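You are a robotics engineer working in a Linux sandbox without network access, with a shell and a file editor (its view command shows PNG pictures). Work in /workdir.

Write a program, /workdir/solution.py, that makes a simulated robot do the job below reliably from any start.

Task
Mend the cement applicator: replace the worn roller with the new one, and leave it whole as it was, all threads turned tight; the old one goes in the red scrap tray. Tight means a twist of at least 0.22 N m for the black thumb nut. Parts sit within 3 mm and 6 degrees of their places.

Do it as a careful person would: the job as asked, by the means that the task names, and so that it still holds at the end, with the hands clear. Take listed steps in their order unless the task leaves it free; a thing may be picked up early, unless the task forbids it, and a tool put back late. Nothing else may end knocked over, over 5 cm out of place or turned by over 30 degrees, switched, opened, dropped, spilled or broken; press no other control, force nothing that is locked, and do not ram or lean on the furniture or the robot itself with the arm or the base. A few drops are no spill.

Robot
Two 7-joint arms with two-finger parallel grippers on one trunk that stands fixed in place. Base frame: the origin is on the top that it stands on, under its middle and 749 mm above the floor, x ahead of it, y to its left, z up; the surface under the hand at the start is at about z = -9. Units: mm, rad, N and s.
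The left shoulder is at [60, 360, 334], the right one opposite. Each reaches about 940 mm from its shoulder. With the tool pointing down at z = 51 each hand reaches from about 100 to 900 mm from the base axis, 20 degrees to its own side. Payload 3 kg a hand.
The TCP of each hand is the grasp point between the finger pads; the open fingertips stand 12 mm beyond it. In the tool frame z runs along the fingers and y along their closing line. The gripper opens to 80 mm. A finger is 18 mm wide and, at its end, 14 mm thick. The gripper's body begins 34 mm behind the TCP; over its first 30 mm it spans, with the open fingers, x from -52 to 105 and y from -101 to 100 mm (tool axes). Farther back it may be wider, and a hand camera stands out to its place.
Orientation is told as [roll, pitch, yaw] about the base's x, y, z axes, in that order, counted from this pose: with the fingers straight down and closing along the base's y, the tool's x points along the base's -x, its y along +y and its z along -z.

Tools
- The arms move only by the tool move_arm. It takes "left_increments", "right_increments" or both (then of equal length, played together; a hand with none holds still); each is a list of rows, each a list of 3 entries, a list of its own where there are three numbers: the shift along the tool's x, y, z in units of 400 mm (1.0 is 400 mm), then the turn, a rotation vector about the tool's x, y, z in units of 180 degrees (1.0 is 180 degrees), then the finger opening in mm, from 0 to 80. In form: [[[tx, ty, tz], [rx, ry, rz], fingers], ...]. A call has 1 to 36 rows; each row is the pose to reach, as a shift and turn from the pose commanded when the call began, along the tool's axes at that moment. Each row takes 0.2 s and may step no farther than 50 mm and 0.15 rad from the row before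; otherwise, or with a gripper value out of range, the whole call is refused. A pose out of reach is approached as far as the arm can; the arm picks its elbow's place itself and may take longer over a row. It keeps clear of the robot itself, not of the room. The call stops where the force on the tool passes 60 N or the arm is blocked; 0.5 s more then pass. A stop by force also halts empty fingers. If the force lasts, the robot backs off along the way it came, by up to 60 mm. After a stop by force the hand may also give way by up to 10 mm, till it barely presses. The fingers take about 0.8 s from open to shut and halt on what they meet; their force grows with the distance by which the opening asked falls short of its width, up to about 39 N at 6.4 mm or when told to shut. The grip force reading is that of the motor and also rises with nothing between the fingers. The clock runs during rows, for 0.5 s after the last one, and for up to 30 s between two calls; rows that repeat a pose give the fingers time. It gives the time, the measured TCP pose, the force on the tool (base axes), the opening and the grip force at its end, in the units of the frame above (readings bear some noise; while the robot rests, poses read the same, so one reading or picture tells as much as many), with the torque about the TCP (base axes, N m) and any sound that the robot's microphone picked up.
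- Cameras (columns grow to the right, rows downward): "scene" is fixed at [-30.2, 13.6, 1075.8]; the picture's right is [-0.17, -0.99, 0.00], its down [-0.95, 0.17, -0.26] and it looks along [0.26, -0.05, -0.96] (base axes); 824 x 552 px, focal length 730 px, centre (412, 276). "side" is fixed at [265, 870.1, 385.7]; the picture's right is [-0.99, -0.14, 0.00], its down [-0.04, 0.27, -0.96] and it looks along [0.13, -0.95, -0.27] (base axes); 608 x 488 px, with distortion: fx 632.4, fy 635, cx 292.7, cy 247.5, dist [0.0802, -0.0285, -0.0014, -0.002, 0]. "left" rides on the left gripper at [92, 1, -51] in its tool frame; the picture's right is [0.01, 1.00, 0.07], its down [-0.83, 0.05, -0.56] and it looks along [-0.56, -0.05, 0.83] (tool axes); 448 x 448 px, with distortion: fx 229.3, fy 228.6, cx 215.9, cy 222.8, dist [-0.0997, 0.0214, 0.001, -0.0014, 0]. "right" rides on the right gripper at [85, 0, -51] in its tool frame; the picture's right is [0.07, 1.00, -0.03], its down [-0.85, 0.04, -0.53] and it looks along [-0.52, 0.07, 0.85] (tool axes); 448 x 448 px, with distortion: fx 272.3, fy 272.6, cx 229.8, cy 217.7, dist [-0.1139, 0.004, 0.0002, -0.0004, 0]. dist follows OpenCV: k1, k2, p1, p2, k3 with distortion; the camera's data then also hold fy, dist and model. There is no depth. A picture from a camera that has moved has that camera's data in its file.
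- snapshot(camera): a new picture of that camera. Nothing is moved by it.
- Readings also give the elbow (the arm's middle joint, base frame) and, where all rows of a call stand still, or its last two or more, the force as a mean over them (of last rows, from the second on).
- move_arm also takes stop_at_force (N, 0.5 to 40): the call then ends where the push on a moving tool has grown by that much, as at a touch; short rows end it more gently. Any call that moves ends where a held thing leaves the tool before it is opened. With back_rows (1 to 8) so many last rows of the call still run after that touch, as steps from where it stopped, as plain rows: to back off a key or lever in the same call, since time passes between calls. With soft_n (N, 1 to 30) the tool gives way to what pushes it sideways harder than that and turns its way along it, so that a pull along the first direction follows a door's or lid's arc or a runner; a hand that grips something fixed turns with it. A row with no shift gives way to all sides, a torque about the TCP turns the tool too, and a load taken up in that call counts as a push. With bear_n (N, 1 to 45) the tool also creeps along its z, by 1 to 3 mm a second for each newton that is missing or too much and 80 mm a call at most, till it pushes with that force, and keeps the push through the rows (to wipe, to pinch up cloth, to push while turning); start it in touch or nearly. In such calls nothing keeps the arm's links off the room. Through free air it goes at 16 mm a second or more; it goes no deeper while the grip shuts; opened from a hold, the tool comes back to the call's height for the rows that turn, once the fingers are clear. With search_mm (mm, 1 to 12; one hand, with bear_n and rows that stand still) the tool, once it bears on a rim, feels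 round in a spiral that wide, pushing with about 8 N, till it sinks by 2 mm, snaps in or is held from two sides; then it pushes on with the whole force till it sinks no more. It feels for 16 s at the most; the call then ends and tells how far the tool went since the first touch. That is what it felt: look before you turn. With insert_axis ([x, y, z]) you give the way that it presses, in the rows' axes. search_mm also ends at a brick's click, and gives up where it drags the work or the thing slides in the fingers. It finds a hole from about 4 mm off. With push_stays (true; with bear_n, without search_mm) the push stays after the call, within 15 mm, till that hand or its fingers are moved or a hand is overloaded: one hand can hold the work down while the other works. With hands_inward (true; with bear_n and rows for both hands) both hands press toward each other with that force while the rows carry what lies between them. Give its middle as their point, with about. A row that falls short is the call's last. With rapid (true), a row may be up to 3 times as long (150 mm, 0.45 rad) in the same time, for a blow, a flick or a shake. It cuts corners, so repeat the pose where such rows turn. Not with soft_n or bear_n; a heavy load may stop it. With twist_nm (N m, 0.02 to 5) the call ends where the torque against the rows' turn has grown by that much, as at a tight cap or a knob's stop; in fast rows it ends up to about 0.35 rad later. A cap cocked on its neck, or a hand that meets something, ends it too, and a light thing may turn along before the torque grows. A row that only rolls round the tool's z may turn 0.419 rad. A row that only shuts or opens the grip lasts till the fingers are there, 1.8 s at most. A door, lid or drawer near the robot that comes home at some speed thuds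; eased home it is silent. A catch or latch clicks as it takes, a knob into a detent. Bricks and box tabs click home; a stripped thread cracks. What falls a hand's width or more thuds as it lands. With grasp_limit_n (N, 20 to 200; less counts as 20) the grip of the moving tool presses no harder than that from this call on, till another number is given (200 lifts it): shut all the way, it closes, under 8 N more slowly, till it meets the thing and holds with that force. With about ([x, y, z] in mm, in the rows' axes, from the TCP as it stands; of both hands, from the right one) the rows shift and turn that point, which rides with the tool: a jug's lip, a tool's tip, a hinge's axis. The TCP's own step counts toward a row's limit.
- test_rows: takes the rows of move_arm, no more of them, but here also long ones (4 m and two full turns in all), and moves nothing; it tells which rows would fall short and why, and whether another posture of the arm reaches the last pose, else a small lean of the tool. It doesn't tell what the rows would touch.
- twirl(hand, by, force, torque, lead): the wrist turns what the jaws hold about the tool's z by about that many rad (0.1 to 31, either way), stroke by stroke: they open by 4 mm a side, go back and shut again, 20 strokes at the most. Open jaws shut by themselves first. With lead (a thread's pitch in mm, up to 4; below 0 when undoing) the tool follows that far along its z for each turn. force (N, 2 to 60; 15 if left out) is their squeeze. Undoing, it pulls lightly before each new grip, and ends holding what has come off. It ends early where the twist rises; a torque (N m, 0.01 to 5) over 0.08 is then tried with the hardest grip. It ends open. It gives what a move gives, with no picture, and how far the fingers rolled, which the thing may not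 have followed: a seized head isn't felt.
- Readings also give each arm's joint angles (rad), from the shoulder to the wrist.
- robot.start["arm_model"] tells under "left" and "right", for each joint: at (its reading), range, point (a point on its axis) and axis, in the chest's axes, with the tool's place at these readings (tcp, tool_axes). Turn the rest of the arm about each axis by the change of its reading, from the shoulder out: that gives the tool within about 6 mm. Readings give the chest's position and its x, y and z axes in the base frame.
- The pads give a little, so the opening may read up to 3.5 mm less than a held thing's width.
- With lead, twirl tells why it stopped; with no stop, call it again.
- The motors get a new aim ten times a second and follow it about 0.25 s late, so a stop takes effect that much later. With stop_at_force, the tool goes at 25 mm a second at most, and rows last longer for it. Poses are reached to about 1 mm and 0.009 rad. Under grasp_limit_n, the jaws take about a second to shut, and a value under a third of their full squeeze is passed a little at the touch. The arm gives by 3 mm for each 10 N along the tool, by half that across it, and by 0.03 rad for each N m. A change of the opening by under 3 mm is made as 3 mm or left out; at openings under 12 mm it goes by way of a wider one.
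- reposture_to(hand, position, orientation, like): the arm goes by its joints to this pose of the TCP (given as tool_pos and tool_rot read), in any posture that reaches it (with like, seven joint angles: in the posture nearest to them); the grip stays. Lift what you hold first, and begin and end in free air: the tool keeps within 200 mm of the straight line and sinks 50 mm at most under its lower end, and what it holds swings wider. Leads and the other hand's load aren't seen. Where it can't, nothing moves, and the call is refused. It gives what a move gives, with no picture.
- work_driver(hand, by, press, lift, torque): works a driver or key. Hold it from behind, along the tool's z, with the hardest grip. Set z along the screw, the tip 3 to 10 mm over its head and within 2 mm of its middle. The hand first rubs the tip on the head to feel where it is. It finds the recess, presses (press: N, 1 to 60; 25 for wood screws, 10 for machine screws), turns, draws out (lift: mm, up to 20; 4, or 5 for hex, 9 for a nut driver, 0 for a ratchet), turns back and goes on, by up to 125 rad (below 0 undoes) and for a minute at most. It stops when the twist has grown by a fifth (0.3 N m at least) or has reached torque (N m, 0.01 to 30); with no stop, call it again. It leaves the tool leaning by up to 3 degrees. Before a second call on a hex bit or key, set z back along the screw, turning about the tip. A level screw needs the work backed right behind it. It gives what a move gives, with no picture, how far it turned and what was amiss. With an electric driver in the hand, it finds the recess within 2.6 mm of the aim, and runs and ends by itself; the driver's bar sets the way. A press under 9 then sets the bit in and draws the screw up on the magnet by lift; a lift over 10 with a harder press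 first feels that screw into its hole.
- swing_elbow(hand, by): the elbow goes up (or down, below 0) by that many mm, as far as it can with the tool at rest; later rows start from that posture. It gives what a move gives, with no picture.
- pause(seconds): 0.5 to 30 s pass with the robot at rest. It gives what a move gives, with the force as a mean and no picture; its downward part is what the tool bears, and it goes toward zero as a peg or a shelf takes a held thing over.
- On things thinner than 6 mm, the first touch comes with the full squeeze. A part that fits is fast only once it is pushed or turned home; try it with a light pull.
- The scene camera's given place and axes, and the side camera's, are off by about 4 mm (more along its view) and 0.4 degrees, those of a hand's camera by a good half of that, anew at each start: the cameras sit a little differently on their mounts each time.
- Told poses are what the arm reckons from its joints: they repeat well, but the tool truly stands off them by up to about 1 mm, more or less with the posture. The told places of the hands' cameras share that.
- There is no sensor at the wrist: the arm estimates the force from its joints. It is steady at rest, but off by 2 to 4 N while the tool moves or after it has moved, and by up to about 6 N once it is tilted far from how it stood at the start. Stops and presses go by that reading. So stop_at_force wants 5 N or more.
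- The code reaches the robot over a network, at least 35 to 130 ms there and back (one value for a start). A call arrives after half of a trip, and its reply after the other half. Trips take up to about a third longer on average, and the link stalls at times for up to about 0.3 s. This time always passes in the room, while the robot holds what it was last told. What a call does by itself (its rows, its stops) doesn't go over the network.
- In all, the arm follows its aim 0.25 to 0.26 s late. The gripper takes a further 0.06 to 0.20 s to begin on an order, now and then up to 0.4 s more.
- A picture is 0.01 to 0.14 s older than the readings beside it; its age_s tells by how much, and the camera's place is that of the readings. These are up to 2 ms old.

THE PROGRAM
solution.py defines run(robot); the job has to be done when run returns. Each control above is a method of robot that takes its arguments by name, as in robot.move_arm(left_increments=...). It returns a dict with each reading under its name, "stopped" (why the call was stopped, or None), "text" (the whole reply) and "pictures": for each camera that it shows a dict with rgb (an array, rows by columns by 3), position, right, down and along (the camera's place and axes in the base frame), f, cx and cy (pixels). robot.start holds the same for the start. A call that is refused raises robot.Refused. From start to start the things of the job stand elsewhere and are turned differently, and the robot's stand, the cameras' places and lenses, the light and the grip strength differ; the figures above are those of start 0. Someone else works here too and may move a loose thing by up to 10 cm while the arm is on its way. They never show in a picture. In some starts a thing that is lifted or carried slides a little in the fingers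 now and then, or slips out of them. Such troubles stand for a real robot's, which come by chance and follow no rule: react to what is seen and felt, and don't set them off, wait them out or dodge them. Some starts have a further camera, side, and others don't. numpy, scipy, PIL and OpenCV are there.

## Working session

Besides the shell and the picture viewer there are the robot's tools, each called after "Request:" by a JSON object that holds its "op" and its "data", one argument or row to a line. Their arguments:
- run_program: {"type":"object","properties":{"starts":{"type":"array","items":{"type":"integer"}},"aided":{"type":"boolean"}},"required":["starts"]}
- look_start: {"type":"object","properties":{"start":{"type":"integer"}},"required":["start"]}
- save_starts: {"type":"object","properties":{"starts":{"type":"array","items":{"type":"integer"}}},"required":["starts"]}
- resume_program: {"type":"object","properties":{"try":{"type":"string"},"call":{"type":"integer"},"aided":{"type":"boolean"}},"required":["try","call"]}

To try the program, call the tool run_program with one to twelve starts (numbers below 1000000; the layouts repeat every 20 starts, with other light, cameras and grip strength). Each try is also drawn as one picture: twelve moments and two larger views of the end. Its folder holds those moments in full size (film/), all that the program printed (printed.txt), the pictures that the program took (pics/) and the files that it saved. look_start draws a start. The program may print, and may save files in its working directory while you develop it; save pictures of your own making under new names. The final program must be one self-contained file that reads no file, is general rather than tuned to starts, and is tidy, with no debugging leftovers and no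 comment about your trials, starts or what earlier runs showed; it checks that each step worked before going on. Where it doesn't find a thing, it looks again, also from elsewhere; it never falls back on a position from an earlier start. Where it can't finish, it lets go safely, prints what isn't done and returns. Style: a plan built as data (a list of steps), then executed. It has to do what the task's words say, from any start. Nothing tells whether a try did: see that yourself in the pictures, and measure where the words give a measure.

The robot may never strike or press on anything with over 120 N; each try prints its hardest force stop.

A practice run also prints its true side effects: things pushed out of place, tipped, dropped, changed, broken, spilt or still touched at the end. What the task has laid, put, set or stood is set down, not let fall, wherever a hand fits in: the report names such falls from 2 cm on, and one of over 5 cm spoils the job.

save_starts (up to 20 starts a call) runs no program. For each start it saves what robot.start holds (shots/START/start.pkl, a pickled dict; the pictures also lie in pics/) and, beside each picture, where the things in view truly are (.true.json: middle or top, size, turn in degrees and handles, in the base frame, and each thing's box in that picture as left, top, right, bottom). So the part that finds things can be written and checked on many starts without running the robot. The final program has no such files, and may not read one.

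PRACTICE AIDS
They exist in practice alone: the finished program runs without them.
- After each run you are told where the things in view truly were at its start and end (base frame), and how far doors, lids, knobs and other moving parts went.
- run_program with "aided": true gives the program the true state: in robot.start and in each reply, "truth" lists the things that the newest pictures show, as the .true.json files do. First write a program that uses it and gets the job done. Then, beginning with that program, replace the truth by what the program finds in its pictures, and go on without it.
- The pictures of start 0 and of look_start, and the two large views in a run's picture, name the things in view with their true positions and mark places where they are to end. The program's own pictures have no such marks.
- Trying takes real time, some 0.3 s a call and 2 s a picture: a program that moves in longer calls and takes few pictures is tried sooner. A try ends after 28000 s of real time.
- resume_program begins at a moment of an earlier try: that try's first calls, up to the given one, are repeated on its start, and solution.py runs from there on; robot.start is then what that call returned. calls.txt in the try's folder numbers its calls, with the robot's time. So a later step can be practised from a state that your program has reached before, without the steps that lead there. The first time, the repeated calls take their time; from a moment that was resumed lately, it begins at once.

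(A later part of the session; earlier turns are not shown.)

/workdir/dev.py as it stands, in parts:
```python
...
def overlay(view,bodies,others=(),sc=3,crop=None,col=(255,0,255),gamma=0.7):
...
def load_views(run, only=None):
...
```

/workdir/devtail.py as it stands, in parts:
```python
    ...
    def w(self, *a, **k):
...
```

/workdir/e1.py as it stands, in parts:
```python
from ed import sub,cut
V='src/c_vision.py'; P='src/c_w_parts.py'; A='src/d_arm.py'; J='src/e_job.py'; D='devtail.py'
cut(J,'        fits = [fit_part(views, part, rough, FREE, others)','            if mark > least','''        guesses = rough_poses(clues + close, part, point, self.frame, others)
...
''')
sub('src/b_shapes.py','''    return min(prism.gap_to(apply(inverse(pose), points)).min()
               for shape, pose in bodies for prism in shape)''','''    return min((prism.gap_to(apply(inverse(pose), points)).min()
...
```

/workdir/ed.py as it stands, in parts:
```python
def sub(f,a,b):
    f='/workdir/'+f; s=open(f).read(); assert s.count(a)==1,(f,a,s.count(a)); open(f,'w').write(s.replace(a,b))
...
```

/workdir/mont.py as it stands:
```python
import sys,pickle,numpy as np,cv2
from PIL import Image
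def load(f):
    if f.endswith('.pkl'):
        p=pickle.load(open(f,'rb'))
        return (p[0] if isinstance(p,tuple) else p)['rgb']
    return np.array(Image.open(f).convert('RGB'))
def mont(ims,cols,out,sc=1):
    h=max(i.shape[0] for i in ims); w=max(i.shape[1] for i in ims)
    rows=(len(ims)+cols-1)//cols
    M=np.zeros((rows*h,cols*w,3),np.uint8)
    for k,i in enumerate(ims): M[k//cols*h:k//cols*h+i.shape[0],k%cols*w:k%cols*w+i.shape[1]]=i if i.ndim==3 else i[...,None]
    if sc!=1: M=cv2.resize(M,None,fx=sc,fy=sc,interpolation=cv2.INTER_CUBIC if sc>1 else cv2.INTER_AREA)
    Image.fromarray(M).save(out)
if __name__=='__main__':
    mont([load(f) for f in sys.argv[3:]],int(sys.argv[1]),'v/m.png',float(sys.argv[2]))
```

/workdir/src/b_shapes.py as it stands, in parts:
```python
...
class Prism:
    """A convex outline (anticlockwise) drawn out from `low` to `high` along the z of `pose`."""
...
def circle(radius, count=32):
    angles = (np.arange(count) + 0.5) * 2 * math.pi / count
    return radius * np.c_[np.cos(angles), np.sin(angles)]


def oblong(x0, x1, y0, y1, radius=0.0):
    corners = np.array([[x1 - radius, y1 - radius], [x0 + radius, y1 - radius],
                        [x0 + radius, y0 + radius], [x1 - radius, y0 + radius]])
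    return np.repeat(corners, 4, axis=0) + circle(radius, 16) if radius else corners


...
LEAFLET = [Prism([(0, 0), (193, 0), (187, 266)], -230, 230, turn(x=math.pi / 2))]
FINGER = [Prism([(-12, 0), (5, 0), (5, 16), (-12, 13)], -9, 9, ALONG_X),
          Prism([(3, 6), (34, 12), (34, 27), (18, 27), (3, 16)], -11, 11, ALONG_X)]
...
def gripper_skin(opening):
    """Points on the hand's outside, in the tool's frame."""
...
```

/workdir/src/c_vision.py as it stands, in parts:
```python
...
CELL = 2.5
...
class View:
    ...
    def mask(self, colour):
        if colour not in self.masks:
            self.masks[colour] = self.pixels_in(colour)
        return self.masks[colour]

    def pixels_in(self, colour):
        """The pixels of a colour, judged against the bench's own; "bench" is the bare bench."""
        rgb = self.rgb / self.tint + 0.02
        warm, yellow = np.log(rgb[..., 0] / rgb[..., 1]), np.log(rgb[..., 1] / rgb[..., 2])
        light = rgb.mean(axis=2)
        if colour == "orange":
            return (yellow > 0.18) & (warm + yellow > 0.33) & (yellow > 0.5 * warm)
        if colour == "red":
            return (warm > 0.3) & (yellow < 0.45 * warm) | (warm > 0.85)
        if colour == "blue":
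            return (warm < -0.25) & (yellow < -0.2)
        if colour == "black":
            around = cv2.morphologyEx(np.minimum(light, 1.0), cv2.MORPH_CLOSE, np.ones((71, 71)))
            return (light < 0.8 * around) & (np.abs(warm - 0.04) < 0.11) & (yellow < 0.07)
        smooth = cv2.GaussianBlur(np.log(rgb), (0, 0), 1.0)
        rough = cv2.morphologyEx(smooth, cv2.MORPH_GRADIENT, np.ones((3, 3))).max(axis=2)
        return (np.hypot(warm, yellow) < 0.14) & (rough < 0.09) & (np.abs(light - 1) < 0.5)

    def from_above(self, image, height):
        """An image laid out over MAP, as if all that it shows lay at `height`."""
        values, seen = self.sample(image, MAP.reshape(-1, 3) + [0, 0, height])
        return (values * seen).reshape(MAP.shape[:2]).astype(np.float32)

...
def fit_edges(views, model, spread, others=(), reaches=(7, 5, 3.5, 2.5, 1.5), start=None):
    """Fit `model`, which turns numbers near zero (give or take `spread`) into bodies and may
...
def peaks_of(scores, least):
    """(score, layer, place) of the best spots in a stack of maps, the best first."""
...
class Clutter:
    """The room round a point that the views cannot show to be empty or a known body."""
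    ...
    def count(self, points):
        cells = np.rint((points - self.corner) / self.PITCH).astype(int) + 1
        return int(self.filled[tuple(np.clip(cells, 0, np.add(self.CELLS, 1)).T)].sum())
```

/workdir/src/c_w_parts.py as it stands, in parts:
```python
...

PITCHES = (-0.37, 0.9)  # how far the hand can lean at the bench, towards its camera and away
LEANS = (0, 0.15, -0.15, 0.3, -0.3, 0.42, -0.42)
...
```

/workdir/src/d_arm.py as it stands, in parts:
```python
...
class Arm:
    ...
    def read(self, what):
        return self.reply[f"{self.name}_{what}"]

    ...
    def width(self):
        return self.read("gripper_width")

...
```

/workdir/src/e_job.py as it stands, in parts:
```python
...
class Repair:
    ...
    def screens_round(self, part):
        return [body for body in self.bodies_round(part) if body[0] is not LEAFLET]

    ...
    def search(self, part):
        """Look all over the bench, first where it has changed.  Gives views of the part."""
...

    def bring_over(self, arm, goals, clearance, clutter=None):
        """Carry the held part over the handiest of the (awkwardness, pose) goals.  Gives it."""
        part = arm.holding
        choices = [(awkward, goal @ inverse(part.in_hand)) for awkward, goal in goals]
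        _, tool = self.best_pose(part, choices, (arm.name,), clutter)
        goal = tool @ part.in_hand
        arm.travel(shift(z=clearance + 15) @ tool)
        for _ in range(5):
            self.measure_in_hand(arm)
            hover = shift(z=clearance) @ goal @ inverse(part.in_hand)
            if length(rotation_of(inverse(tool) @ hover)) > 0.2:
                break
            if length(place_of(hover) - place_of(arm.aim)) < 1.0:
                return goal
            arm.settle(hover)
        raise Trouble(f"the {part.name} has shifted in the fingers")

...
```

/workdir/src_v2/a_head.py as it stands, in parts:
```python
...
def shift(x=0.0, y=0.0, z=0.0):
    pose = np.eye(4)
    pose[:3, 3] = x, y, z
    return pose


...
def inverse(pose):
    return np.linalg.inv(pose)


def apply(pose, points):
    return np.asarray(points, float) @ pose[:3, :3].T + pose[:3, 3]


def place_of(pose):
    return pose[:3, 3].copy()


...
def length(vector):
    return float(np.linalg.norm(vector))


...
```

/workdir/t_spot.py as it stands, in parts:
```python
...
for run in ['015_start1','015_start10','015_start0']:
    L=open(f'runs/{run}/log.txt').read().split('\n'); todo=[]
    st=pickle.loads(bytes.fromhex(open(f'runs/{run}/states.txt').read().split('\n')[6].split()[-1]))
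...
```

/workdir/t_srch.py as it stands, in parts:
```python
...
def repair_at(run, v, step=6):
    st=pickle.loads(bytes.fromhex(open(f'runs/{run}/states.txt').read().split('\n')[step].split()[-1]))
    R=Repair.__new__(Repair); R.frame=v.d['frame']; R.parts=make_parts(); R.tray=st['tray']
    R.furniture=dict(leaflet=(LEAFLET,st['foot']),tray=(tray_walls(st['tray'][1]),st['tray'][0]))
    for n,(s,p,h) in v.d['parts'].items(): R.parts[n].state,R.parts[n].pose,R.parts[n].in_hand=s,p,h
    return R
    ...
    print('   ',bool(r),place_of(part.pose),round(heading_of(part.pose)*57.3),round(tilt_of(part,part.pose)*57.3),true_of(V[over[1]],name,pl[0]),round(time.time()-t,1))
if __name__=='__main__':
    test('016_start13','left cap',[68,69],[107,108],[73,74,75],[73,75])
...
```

View /workdir/v/m.png

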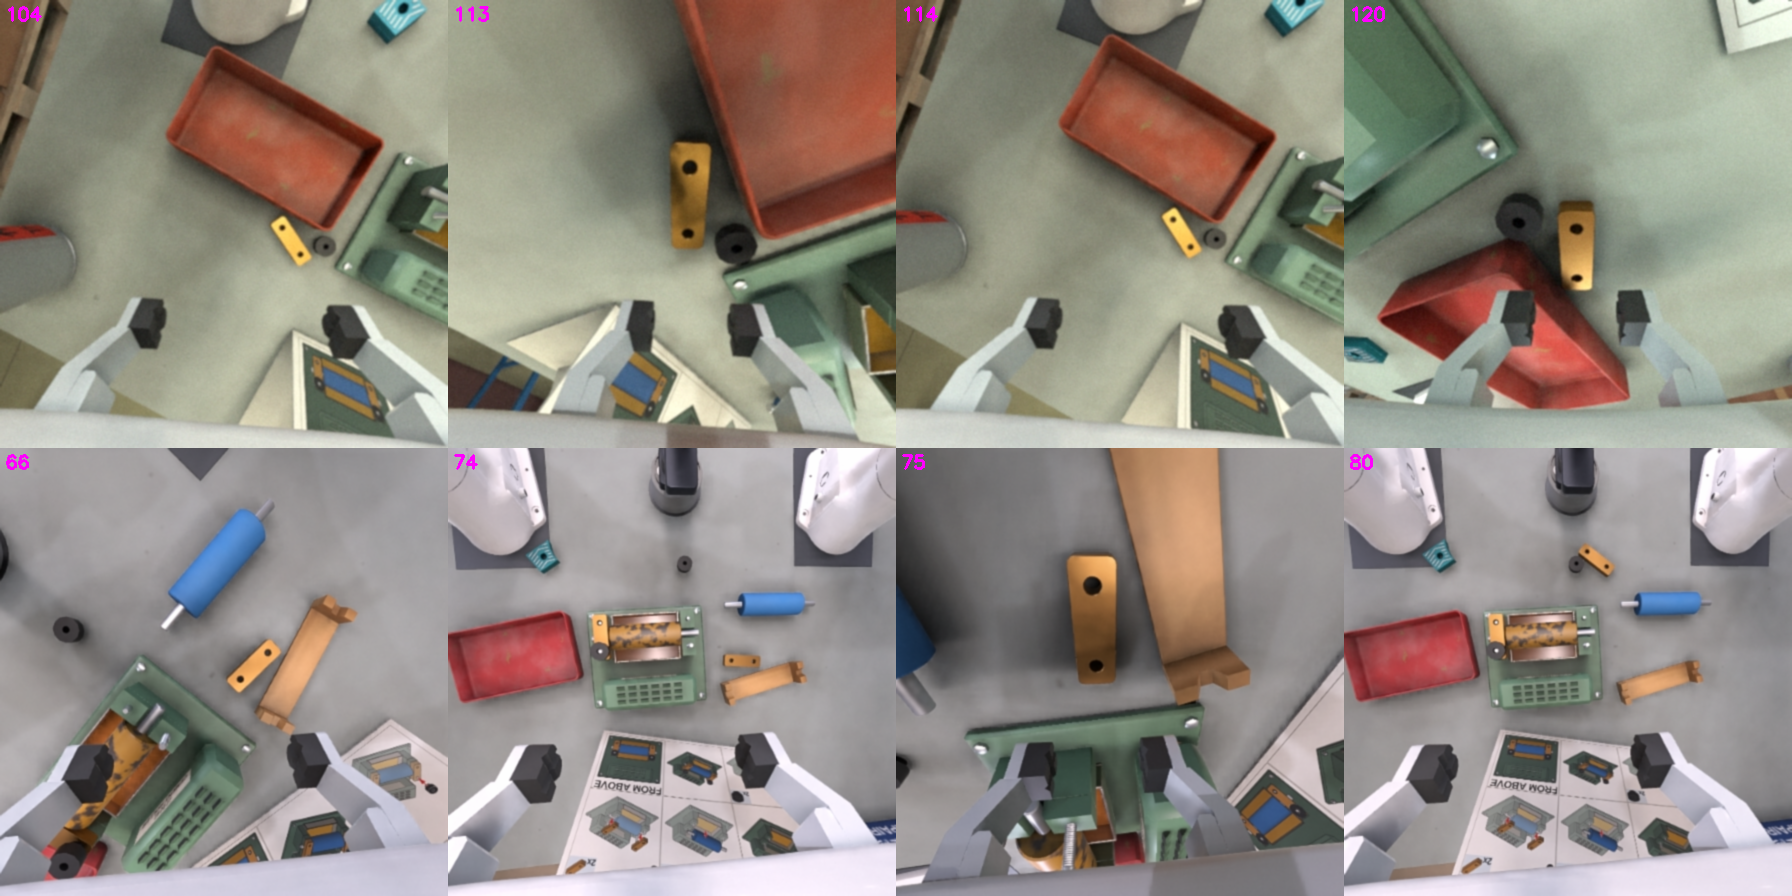

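```bash
cd /workdir && cat dev.py | head -40; cat > t_clut.py <<'E'
from t_srch import *
import re,sys,glob
def picks(run):
    L=open(f'runs/{run}/log.txt').read().split('\n'); out=[]
    for i,l in enumerate(L):
        m=re.search(r'v(\d+) +> best_pose (\w+ \w+)',l)
        if not m: continue
        prev=[x for x in L[max(0,i-1):i]]
        if 'bring_over' in prev[0] or '> pick' in prev[0] and f'v{m[1]} ' in prev[0]: continue
        for l2 in L[i+1:i+8]:
            m2=re.search(r'< best_pose \((\w+),\[(.*?)\] y(\S+) zx(\S+) zy(\S+)\)',l2)
            if m2:
                p=[float(x) for x in m2[2].split()]; y,zx,zy=[math.radians(float(x)) for x in m2.groups()[2:]]
                X=np.array([math.cos(y)*math.cos(zx),math.sin(y)*math.cos(zx),math.sin(zx)]); Y0=np.array([math.sin(y),-math.cos(y),0]); Z0=np.cross(X,Y0)
                s=math.sin(zy)/Z0[2]; Y=Y0*math.sqrt(1-s*s)+Z0*s; T=shift(*p); T[:3,:3]=np.c_[X,Y,np.cross(X,Y)]
                out.append((int(m[1]),m[2],T,'search' in prev[0])); break
    return out
if __name__=='__main__':
  for run in sys.argv[1:]:
    res=[]
    for v,name,T,searched in picks(run):
        k=3 if searched and 'roller' not in name else 0
        ns=[v-2-k,v-1-k,v-k]; V=load_views(run,list(range(v-2-k,v+2))); 
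        if v+1 not in V: continue
        R=repair_at(run,V[v+1]); part=R.parts[name]
        pts=apply(T,gripper_skin(round(part.width(inverse(T)@part.pose))+13))
        c=[Clutter([V[n] for n in nn],R.screens_round(part)+[(part.shape,part.pose)],place_of(part.pose),R.floor).count(pts) for nn in (ns,range(v-2-k,v+1))]
        res.append(f'{v}{name.split()[1][0]}:{c[0]}'+(f'/{c[1]}' if k else ''))
    print(run,*res)
E
python3 t_clut.py 016_start{1,2,8,11,17,18} 017_start{9,19,7,13,6}
```

```text
import pickle,glob,sys,time
for f in sorted(glob.glob('/workdir/src/[a-z]_*.py')): exec(compile(open(f).read(),f,'exec'))
from mont import mont
np.set_printoptions(suppress=True,precision=2,linewidth=170)
def overlay(view,bodies,others=(),sc=3,crop=None,col=(255,0,255),gamma=0.7):
    im=cv2.resize((255*(np.clip(view.rgb,0,255)/255)**gamma).astype(np.uint8),None,fx=sc,fy=sc,interpolation=cv2.INTER_CUBIC)
    for shape,pose in bodies:
        for pr in shape:
            w=apply(pose,pr.edges_seen_from(apply(inverse(pose),view.pose[:3,3]))[0])
            px,ok=view.project(w); ok&=~view.hidden(w,[*bodies,*others])
            for u,v in (px[ok]+0.5)*sc-0.5: im[int(round(v)),int(round(u))]=col; im[int(round(v)),int(round(u))+1]=col
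    if crop is not None:
        c=view.project([crop[0]])[0][0]*sc; h=crop[1]*sc
        im=cv2.getRectSubPix(im,(int(2*h),int(2*h)),(round(c[0])+.5,round(c[1])+.5))
    return im
def trueA(T):
    w=[t for t in T if t['name']=='worn roller'][0]; s=w['size'][0]/188
    return shift(w['centre'][0],w['centre'][1],w['centre'][2]-57*s)@turn(z=math.radians(w['yaw']+90)),s
def load_views(run, only=None):
    f=open(f'/workdir/runs/{run}/views.pkl','rb'); out={}; n=0
    while True:
        try: d=pickle.load(f)
        except EOFError: break
        n+=1
        if only is not None and n > max(only): break
        if only is not None and n not in only: continue
        pic=dict(d['pic']); pic['rgb']=cv2.imdecode(pic['rgb'],1)
        v=View(pic,d['eye'],gripper(d['tool'],d['width']),d['tint']); v.d=d; out[n]=v
    return out
016_start1 59c:0 67c:0 77r:0 91r:4 102c:0 113c:0 124n:0
016_start2 59c:0 67c:0 77r:0 91r:4 102c:0 113c:0 124n:2 144n:0
016_start8 57c:0 65c:1 75r:0 89r:1 100c:0 110c:6 121c:0 132n:0 154n:0
016_start11 59c:0 67c:0 77r:0 91r:2 102c:0 113c:2 124c:0 135n:0 157n:0
016_start17 59c:0 67c:0 77r:0 91r:6 102c:0 113c:4 124n:0 145n:0
016_start18 59c:0 67c:0 77r:0 91r:20 102c:0 113c:0 124n:0 145n:0
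017_start9 65c:0 79c:0/0 94c:16/9 109c:20/7 116c:10 123c:14 130c:10 146n:3/0 158n:0 173n:1/0 190n:0/0 205n:0/0 217n:0 232n:180/70 250n:0/0 267n:0/0
017_start19 56c:0 71c:32/0 86c:0/0 101c:67/16 113n:0 128n:0/0 145n:0/0 162n:12/2 187n:7/2 202n:0/0 219n:5/2 236n:0/0 253n:0/0 268n:51/21 275n:49 289n:88/37 296n:45
017_start7 98r:17 110r:61 117r:51 134r:31 146r:37 158r:11 195r:0 231r:0 267r:0 303r:0 339r:0
017_start13 55c:0 70c:180/67 83c:0 110n:8 125n:13/4 132n:13 147n:0/0 161n:0/0
017_start6 59c:0 74c:0/0 89c:0/0 104c:4/0 116n:0 128n:0 141n:0/0 153n:0 168n:0/0 185n:0/0 202n:2/0 226n:0/0 241n:0/0 258n:11/1 275n:0/0 290n:4/3 307n:0/0 322n:0/0 334n:0
```

```bash
cd /workdir && cat ed.py && cp -r src src_v3 && python3 - <<'E'
from ed import *
sub('src/b_shapes.py','''FINGER = [''','''TIN = [Prism(circle(56), 0, 128)]
FOOT = [Prism(oblong(-100, 140, -100, 100, 60), 0, 140)]
FINGER = [''')
sub('src/c_w_parts.py','''PITCHES = (''','''def tin_in(views, floor):
    """The pose of the tin, which shows by little but its round rim, and its support."""
    layout = sum(view.from_above(~view.mask("smooth"), floor + 128) for view in views) / len(views)
    rim = cv2.circle(np.zeros((51, 51), np.float32), (25, 25), round(56 / CELL), 1, 2)
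    lid = cv2.circle(np.zeros((51, 51), np.float32), (25, 25), round(36 / CELL), 1, -1)
    best = None, 0.0
    for _, _, (x, y, _) in peaks_of(cv2.filter2D(layout, -1, rim / rim.sum() - lid / lid.sum())[None], 0.15)[:6]:
        def pose_of(values):
            return shift(x + values[0], y + values[1], floor) @ np.diag([*(1 + values[[2, 2, 3]]), 1])

        values, support = fit_edges(views, lambda values: [(TIN, pose_of(values))],
                                    (8, 8, 0.06, 0.06), reaches=(10, 8, 6, 4, 2.5, 1.5))
        if support > best[1]:
            best = pose_of(values), support
    return best


PITCHES = (''')
sub('src/c_vision.py','''        smooth = cv2.GaussianBlur(np.log(rgb), (0, 0), 1.0)
        rough = cv2.morphologyEx(smooth, cv2.MORPH_GRADIENT, np.ones((3, 3))).max(axis=2)
        return (np.hypot(warm, yellow) < 0.14) & (rough < 0.09) & (np.abs(light - 1) < 0.5)
''','''        if colour == "smooth":
            blurred = cv2.GaussianBlur(np.log(rgb), (0, 0), 1.0)
            return cv2.morphologyEx(blurred, cv2.MORPH_GRADIENT, np.ones((3, 3))).max(axis=2) < 0.09
        return (np.hypot(warm, yellow) < 0.14) & self.mask("smooth") & (np.abs(light - 1) < 0.5)
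''')
E
cat > t_tin.py <<'E'
from dev import *
import json,os
ims=[]
for run in sys.argv[1:]:
    s=int(run.split('start')[1])%20
    V=load_views(run,list(range(1,60)))
    vs=[v for v in V.values() if v.d['hand']=='right' and length(place_of(v.d['tool'])-[440,-380,400])<10][:1]
    if not vs: continue
    pose,sup=tin_in(vs,vs[0].d['frame'][2,3])
    tr=[(t['centre'],t['size']) for t in vs[0].d['truth'] if 'tin' in t['name']]
    print(run,pose is not None and (place_of(pose),np.diag(pose)[1:3]*[112,128]),round(sup,2),tr)
    ims.append(overlay(vs[0],[(TIN,pose)] if pose is not None else [],sc=1))
ims+=[ims[0]*0]*(-len(ims)%4)
cv2.imwrite('v/m.png',np.vstack([np.hstack(ims[k:k+4]) for k in range(0,len(ims),4)])[...,::-1])
E
python3 t_tin.py 016_start{1,2,8,9,11,17,18} 017_start{12,14,16,7,6}
```

```text
def sub(f,a,b):
    f='/workdir/'+f; s=open(f).read(); assert s.count(a)==1,(f,a,s.count(a)); open(f,'w').write(s.replace(a,b))
def cut(f,a,b,new):
    f='/workdir/'+f; s=open(f).read(); i=s.index(a); j=s.index(b,i+1) if b else len(s); open(f,'w').write(s[:i]+new+s[j:])
016_start1 (array([ 328.13, -309.26,   -8.8 ]), array([102.21, 123.61])) 0.46 []
016_start2 (array([ 328.21, -370.87,   -6.04]), array([106.48, 124.3 ])) 0.54 [([643.0, -523.0, 55.0], [104.0, 104.0, 122.0])]
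016_start8 (array([ 543.91, -164.92,   -3.22]), array([ 97.56, 134.37])) 0.42 [([607.0, -583.0, 59.0], [118.0, 118.0, 125.0])]
016_start9 (array([ 273.6 , -323.8 ,   -1.83]), array([115.48, 123.09])) 0.46 [([543.0, -525.0, 67.0], [116.0, 116.0, 137.0])]
016_start11 (array([ 658.89, -462.7 ,   -2.39]), array([114.35, 122.69])) 0.92 [([660.0, -462.0, 60.0], [114.0, 114.0, 122.0])]
016_start17 (array([ 588.04, -471.06,   -2.6 ]), array([101.82, 117.71])) 0.58 [([587.0, -471.0, 61.0], [107.0, 107.0, 127.0])]
016_start18 (array([ 707.31, -430.98,   -3.06]), array([120.5 , 127.35])) 0.89 [([702.0, -428.0, 65.0], [120.0, 120.0, 134.0])]
017_start12 (array([ 605.53, -473.49,   -3.39]), array([102.47, 118.07])) 0.57 [([604.0, -471.0, 62.0], [106.0, 106.0, 130.0])]
017_start14 (array([ 636.1 , -507.51,   -3.74]), array([ 98.44, 120.06])) 0.61 [([639.0, -507.0, 57.0], [105.0, 105.0, 121.0])]
017_start16 (array([ 643.05, -367.27,   -0.53]), array([110.83, 122.89])) 0.73 [([645.0, -367.0, 60.0], [112.0, 112.0, 121.0])]
017_start7 (array([ 341.21, -298.91,   -2.37]), array([111.61, 130.86])) 0.49 [([622.0, -506.0, 60.0], [117.0, 117.0, 123.0])]
017_start6 (array([ 652.04, -258.96,   -6.69]), array([123.33,  85.88])) 0.62 []
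```

View /workdir/v/m.png

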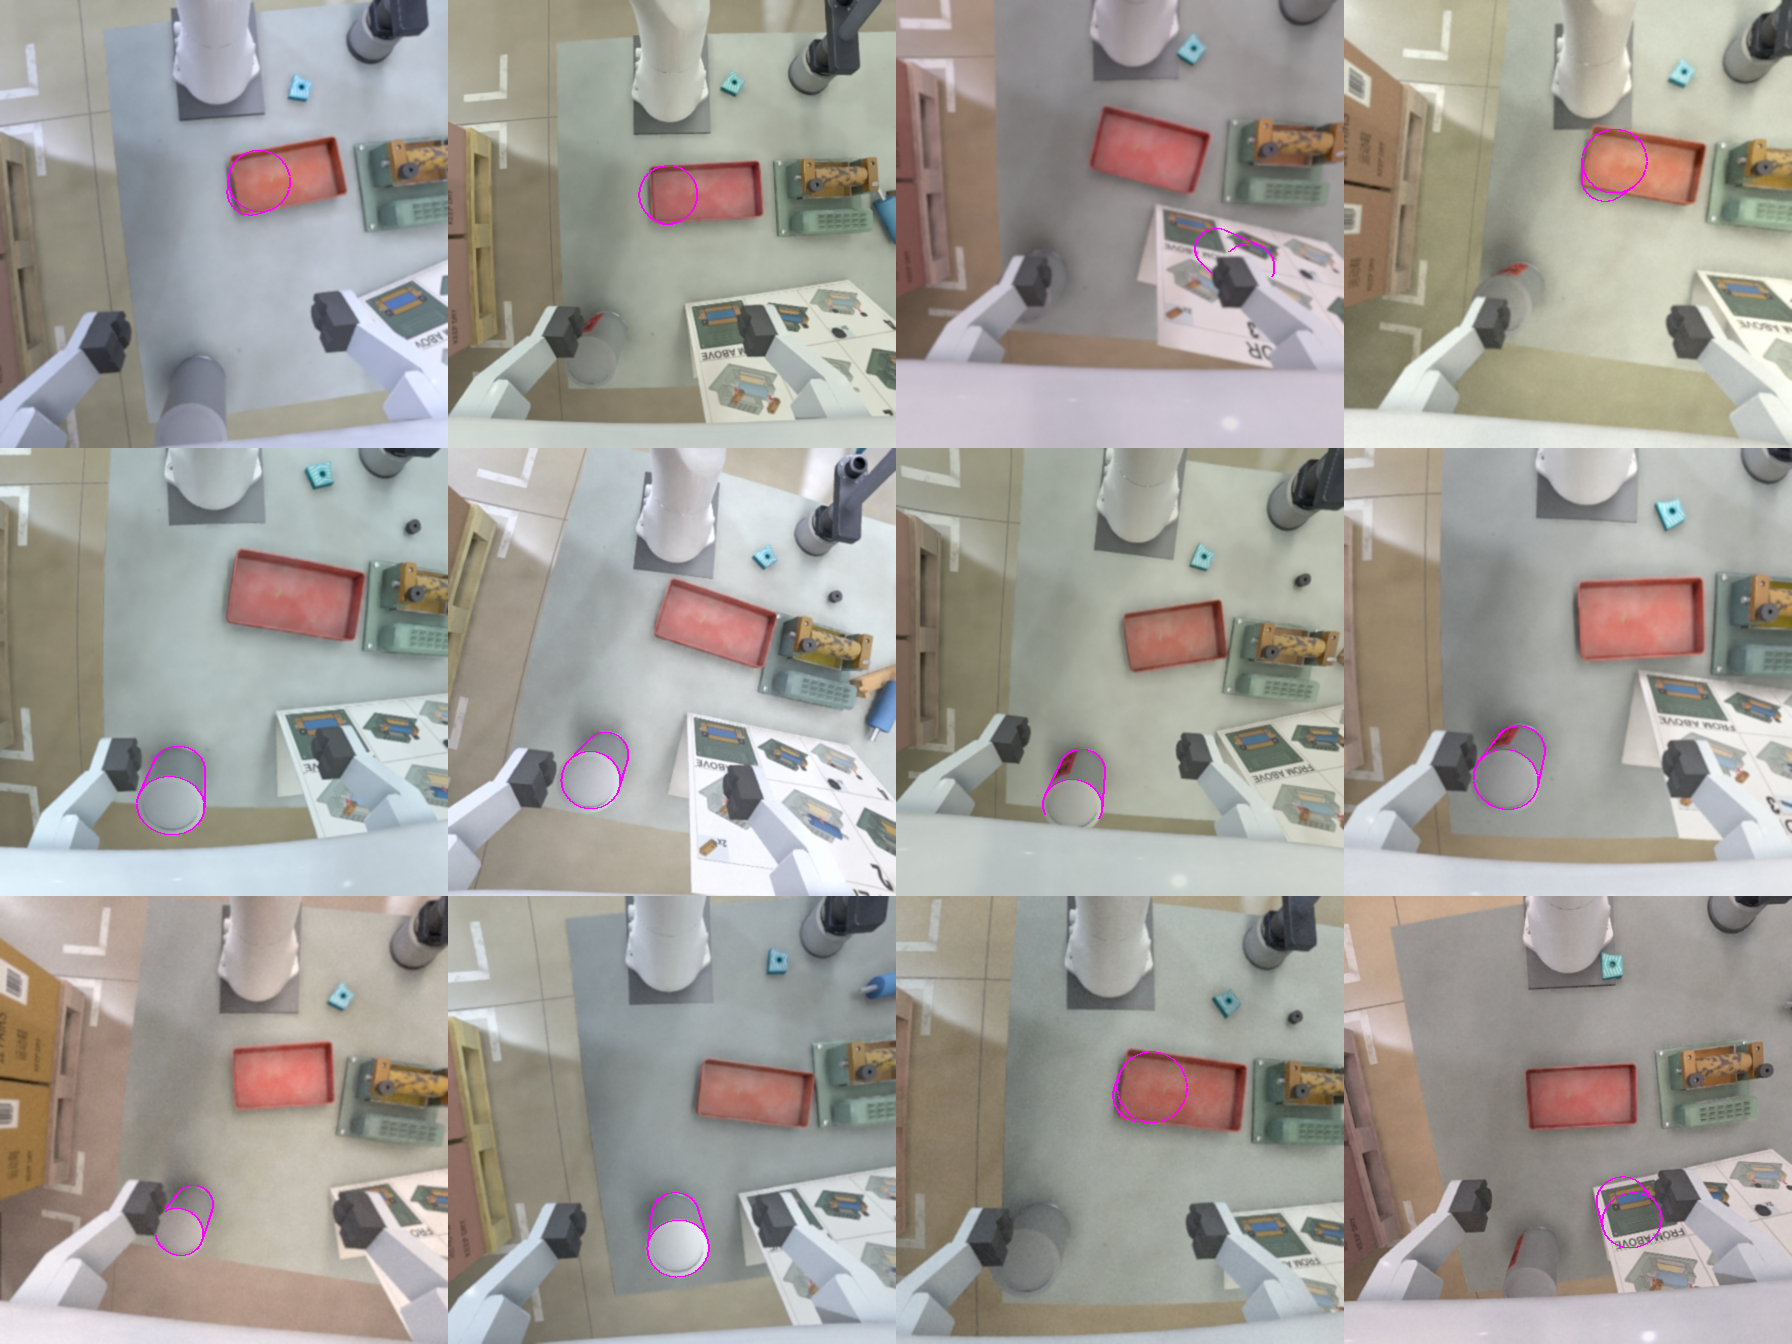

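```bash
cd /workdir && diff -r src src_v3 | head -60; ls -d src*; cat build.sh
```

```text
diff -r src/b_shapes.py src_v3/b_shapes.py
91,92d90
< TIN = [Prism(circle(56), 0, 128)]
< FOOT = [Prism(oblong(-100, 140, -100, 100, 60), 0, 140)]
diff -r src/c_vision.py src_v3/c_vision.py
112,115c112,114
<         if colour == "smooth":
<             blurred = cv2.GaussianBlur(np.log(rgb), (0, 0), 1.0)
<             return cv2.morphologyEx(blurred, cv2.MORPH_GRADIENT, np.ones((3, 3))).max(axis=2) < 0.09
<         return (np.hypot(warm, yellow) < 0.14) & self.mask("smooth") & (np.abs(light - 1) < 0.5)
---
>         smooth = cv2.GaussianBlur(np.log(rgb), (0, 0), 1.0)
>         rough = cv2.morphologyEx(smooth, cv2.MORPH_GRADIENT, np.ones((3, 3))).max(axis=2)
>         return (np.hypot(warm, yellow) < 0.14) & (rough < 0.09) & (np.abs(light - 1) < 0.5)
diff -r src/c_w_parts.py src_v3/c_w_parts.py
280,296d279
< def tin_in(views, floor):
<     """The pose of the tin, which shows by little but its round rim, and its support."""
<     layout = sum(view.from_above(~view.mask("smooth"), floor + 128) for view in views) / len(views)
<     rim = cv2.circle(np.zeros((51, 51), np.float32), (25, 25), round(56 / CELL), 1, 2)
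<     lid = cv2.circle(np.zeros((51, 51), np.float32), (25, 25), round(36 / CELL), 1, -1)
<     best = None, 0.0
<     for _, _, (x, y, _) in peaks_of(cv2.filter2D(layout, -1, rim / rim.sum() - lid / lid.sum())[None], 0.15)[:6]:
<         def pose_of(values):
<             return shift(x + values[0], y + values[1], floor) @ np.diag([*(1 + values[[2, 2, 3]]), 1])
< 
<         values, support = fit_edges(views, lambda values: [(TIN, pose_of(values))],
<                                     (8, 8, 0.06, 0.06), reaches=(10, 8, 6, 4, 2.5, 1.5))
<         if support > best[1]:
<             best = pose_of(values), support
<     return best
< 
< 
src
src_v1
src_v2
src_v3
#!/bin/bash
cd /workdir; cat src/a_head.py src/b_shapes.py src/c_vision.py src/c_w_parts.py src/d_arm.py src/e_job.py > solution.py
[ "$1" = final ] || cat devtail.py >> solution.py
python3 -m py_compile solution.py; date
```

```bash
cd /workdir && cat > t_w.py <<'E'
from dev import *
import re,collections
S=collections.defaultdict(list)
for d in sorted(glob.glob('runs/01[567]_*')):
    st=pickle.loads(bytes.fromhex(open(d+'/states.txt').read().split('\n')[5].split()[-1])); sc=length(st['frame'][:3,0]); name=None; seen=set()
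    for l in open(d+'/log.txt'):
        m=re.search(r'> (pick|spin_off \w+) (\w+ \w+)',l)
        if m: name=m[2]
        m=re.search(r'< measure_in_hand .* w([\d.]+) ',l)
        if m and (name,m[1]) not in seen:
            seen.add((name,m[1])); k=name if 'roller' in name else name.split()[1]
            S[k].append(round(float(m[1])-sc*{'cap':23.7,'nut':29.1}.get(k,43.8),1))
for k,v in S.items(): v=sorted(v); print(k,len(v),v[:5],np.median(v),v[-6:])
E
python3 t_w.py
```

```text
nut 95 [-2.7, -2.6, -2.6, -2.5, -2.5] -1.4 [-0.3, -0.3, -0.2, -0.2, 0.1, 0.1]
cap 45 [-11.0, -10.8, -10.5, -10.4, -0.3] -0.1 [-0.0, -0.0, 0.0, 0.1, 0.1, 0.8]
worn roller 17 [-1.5, -1.4, -1.4, -1.3, -1.3] -1.1 [-1.0, -0.9, -0.9, -0.8, -0.6, 2.0]
new roller 13 [-3.7, -1.3, -1.3, -1.2, -1.2] -1.2 [-1.1, -1.1, -1.1, -1.0, -0.9, -0.6]
```

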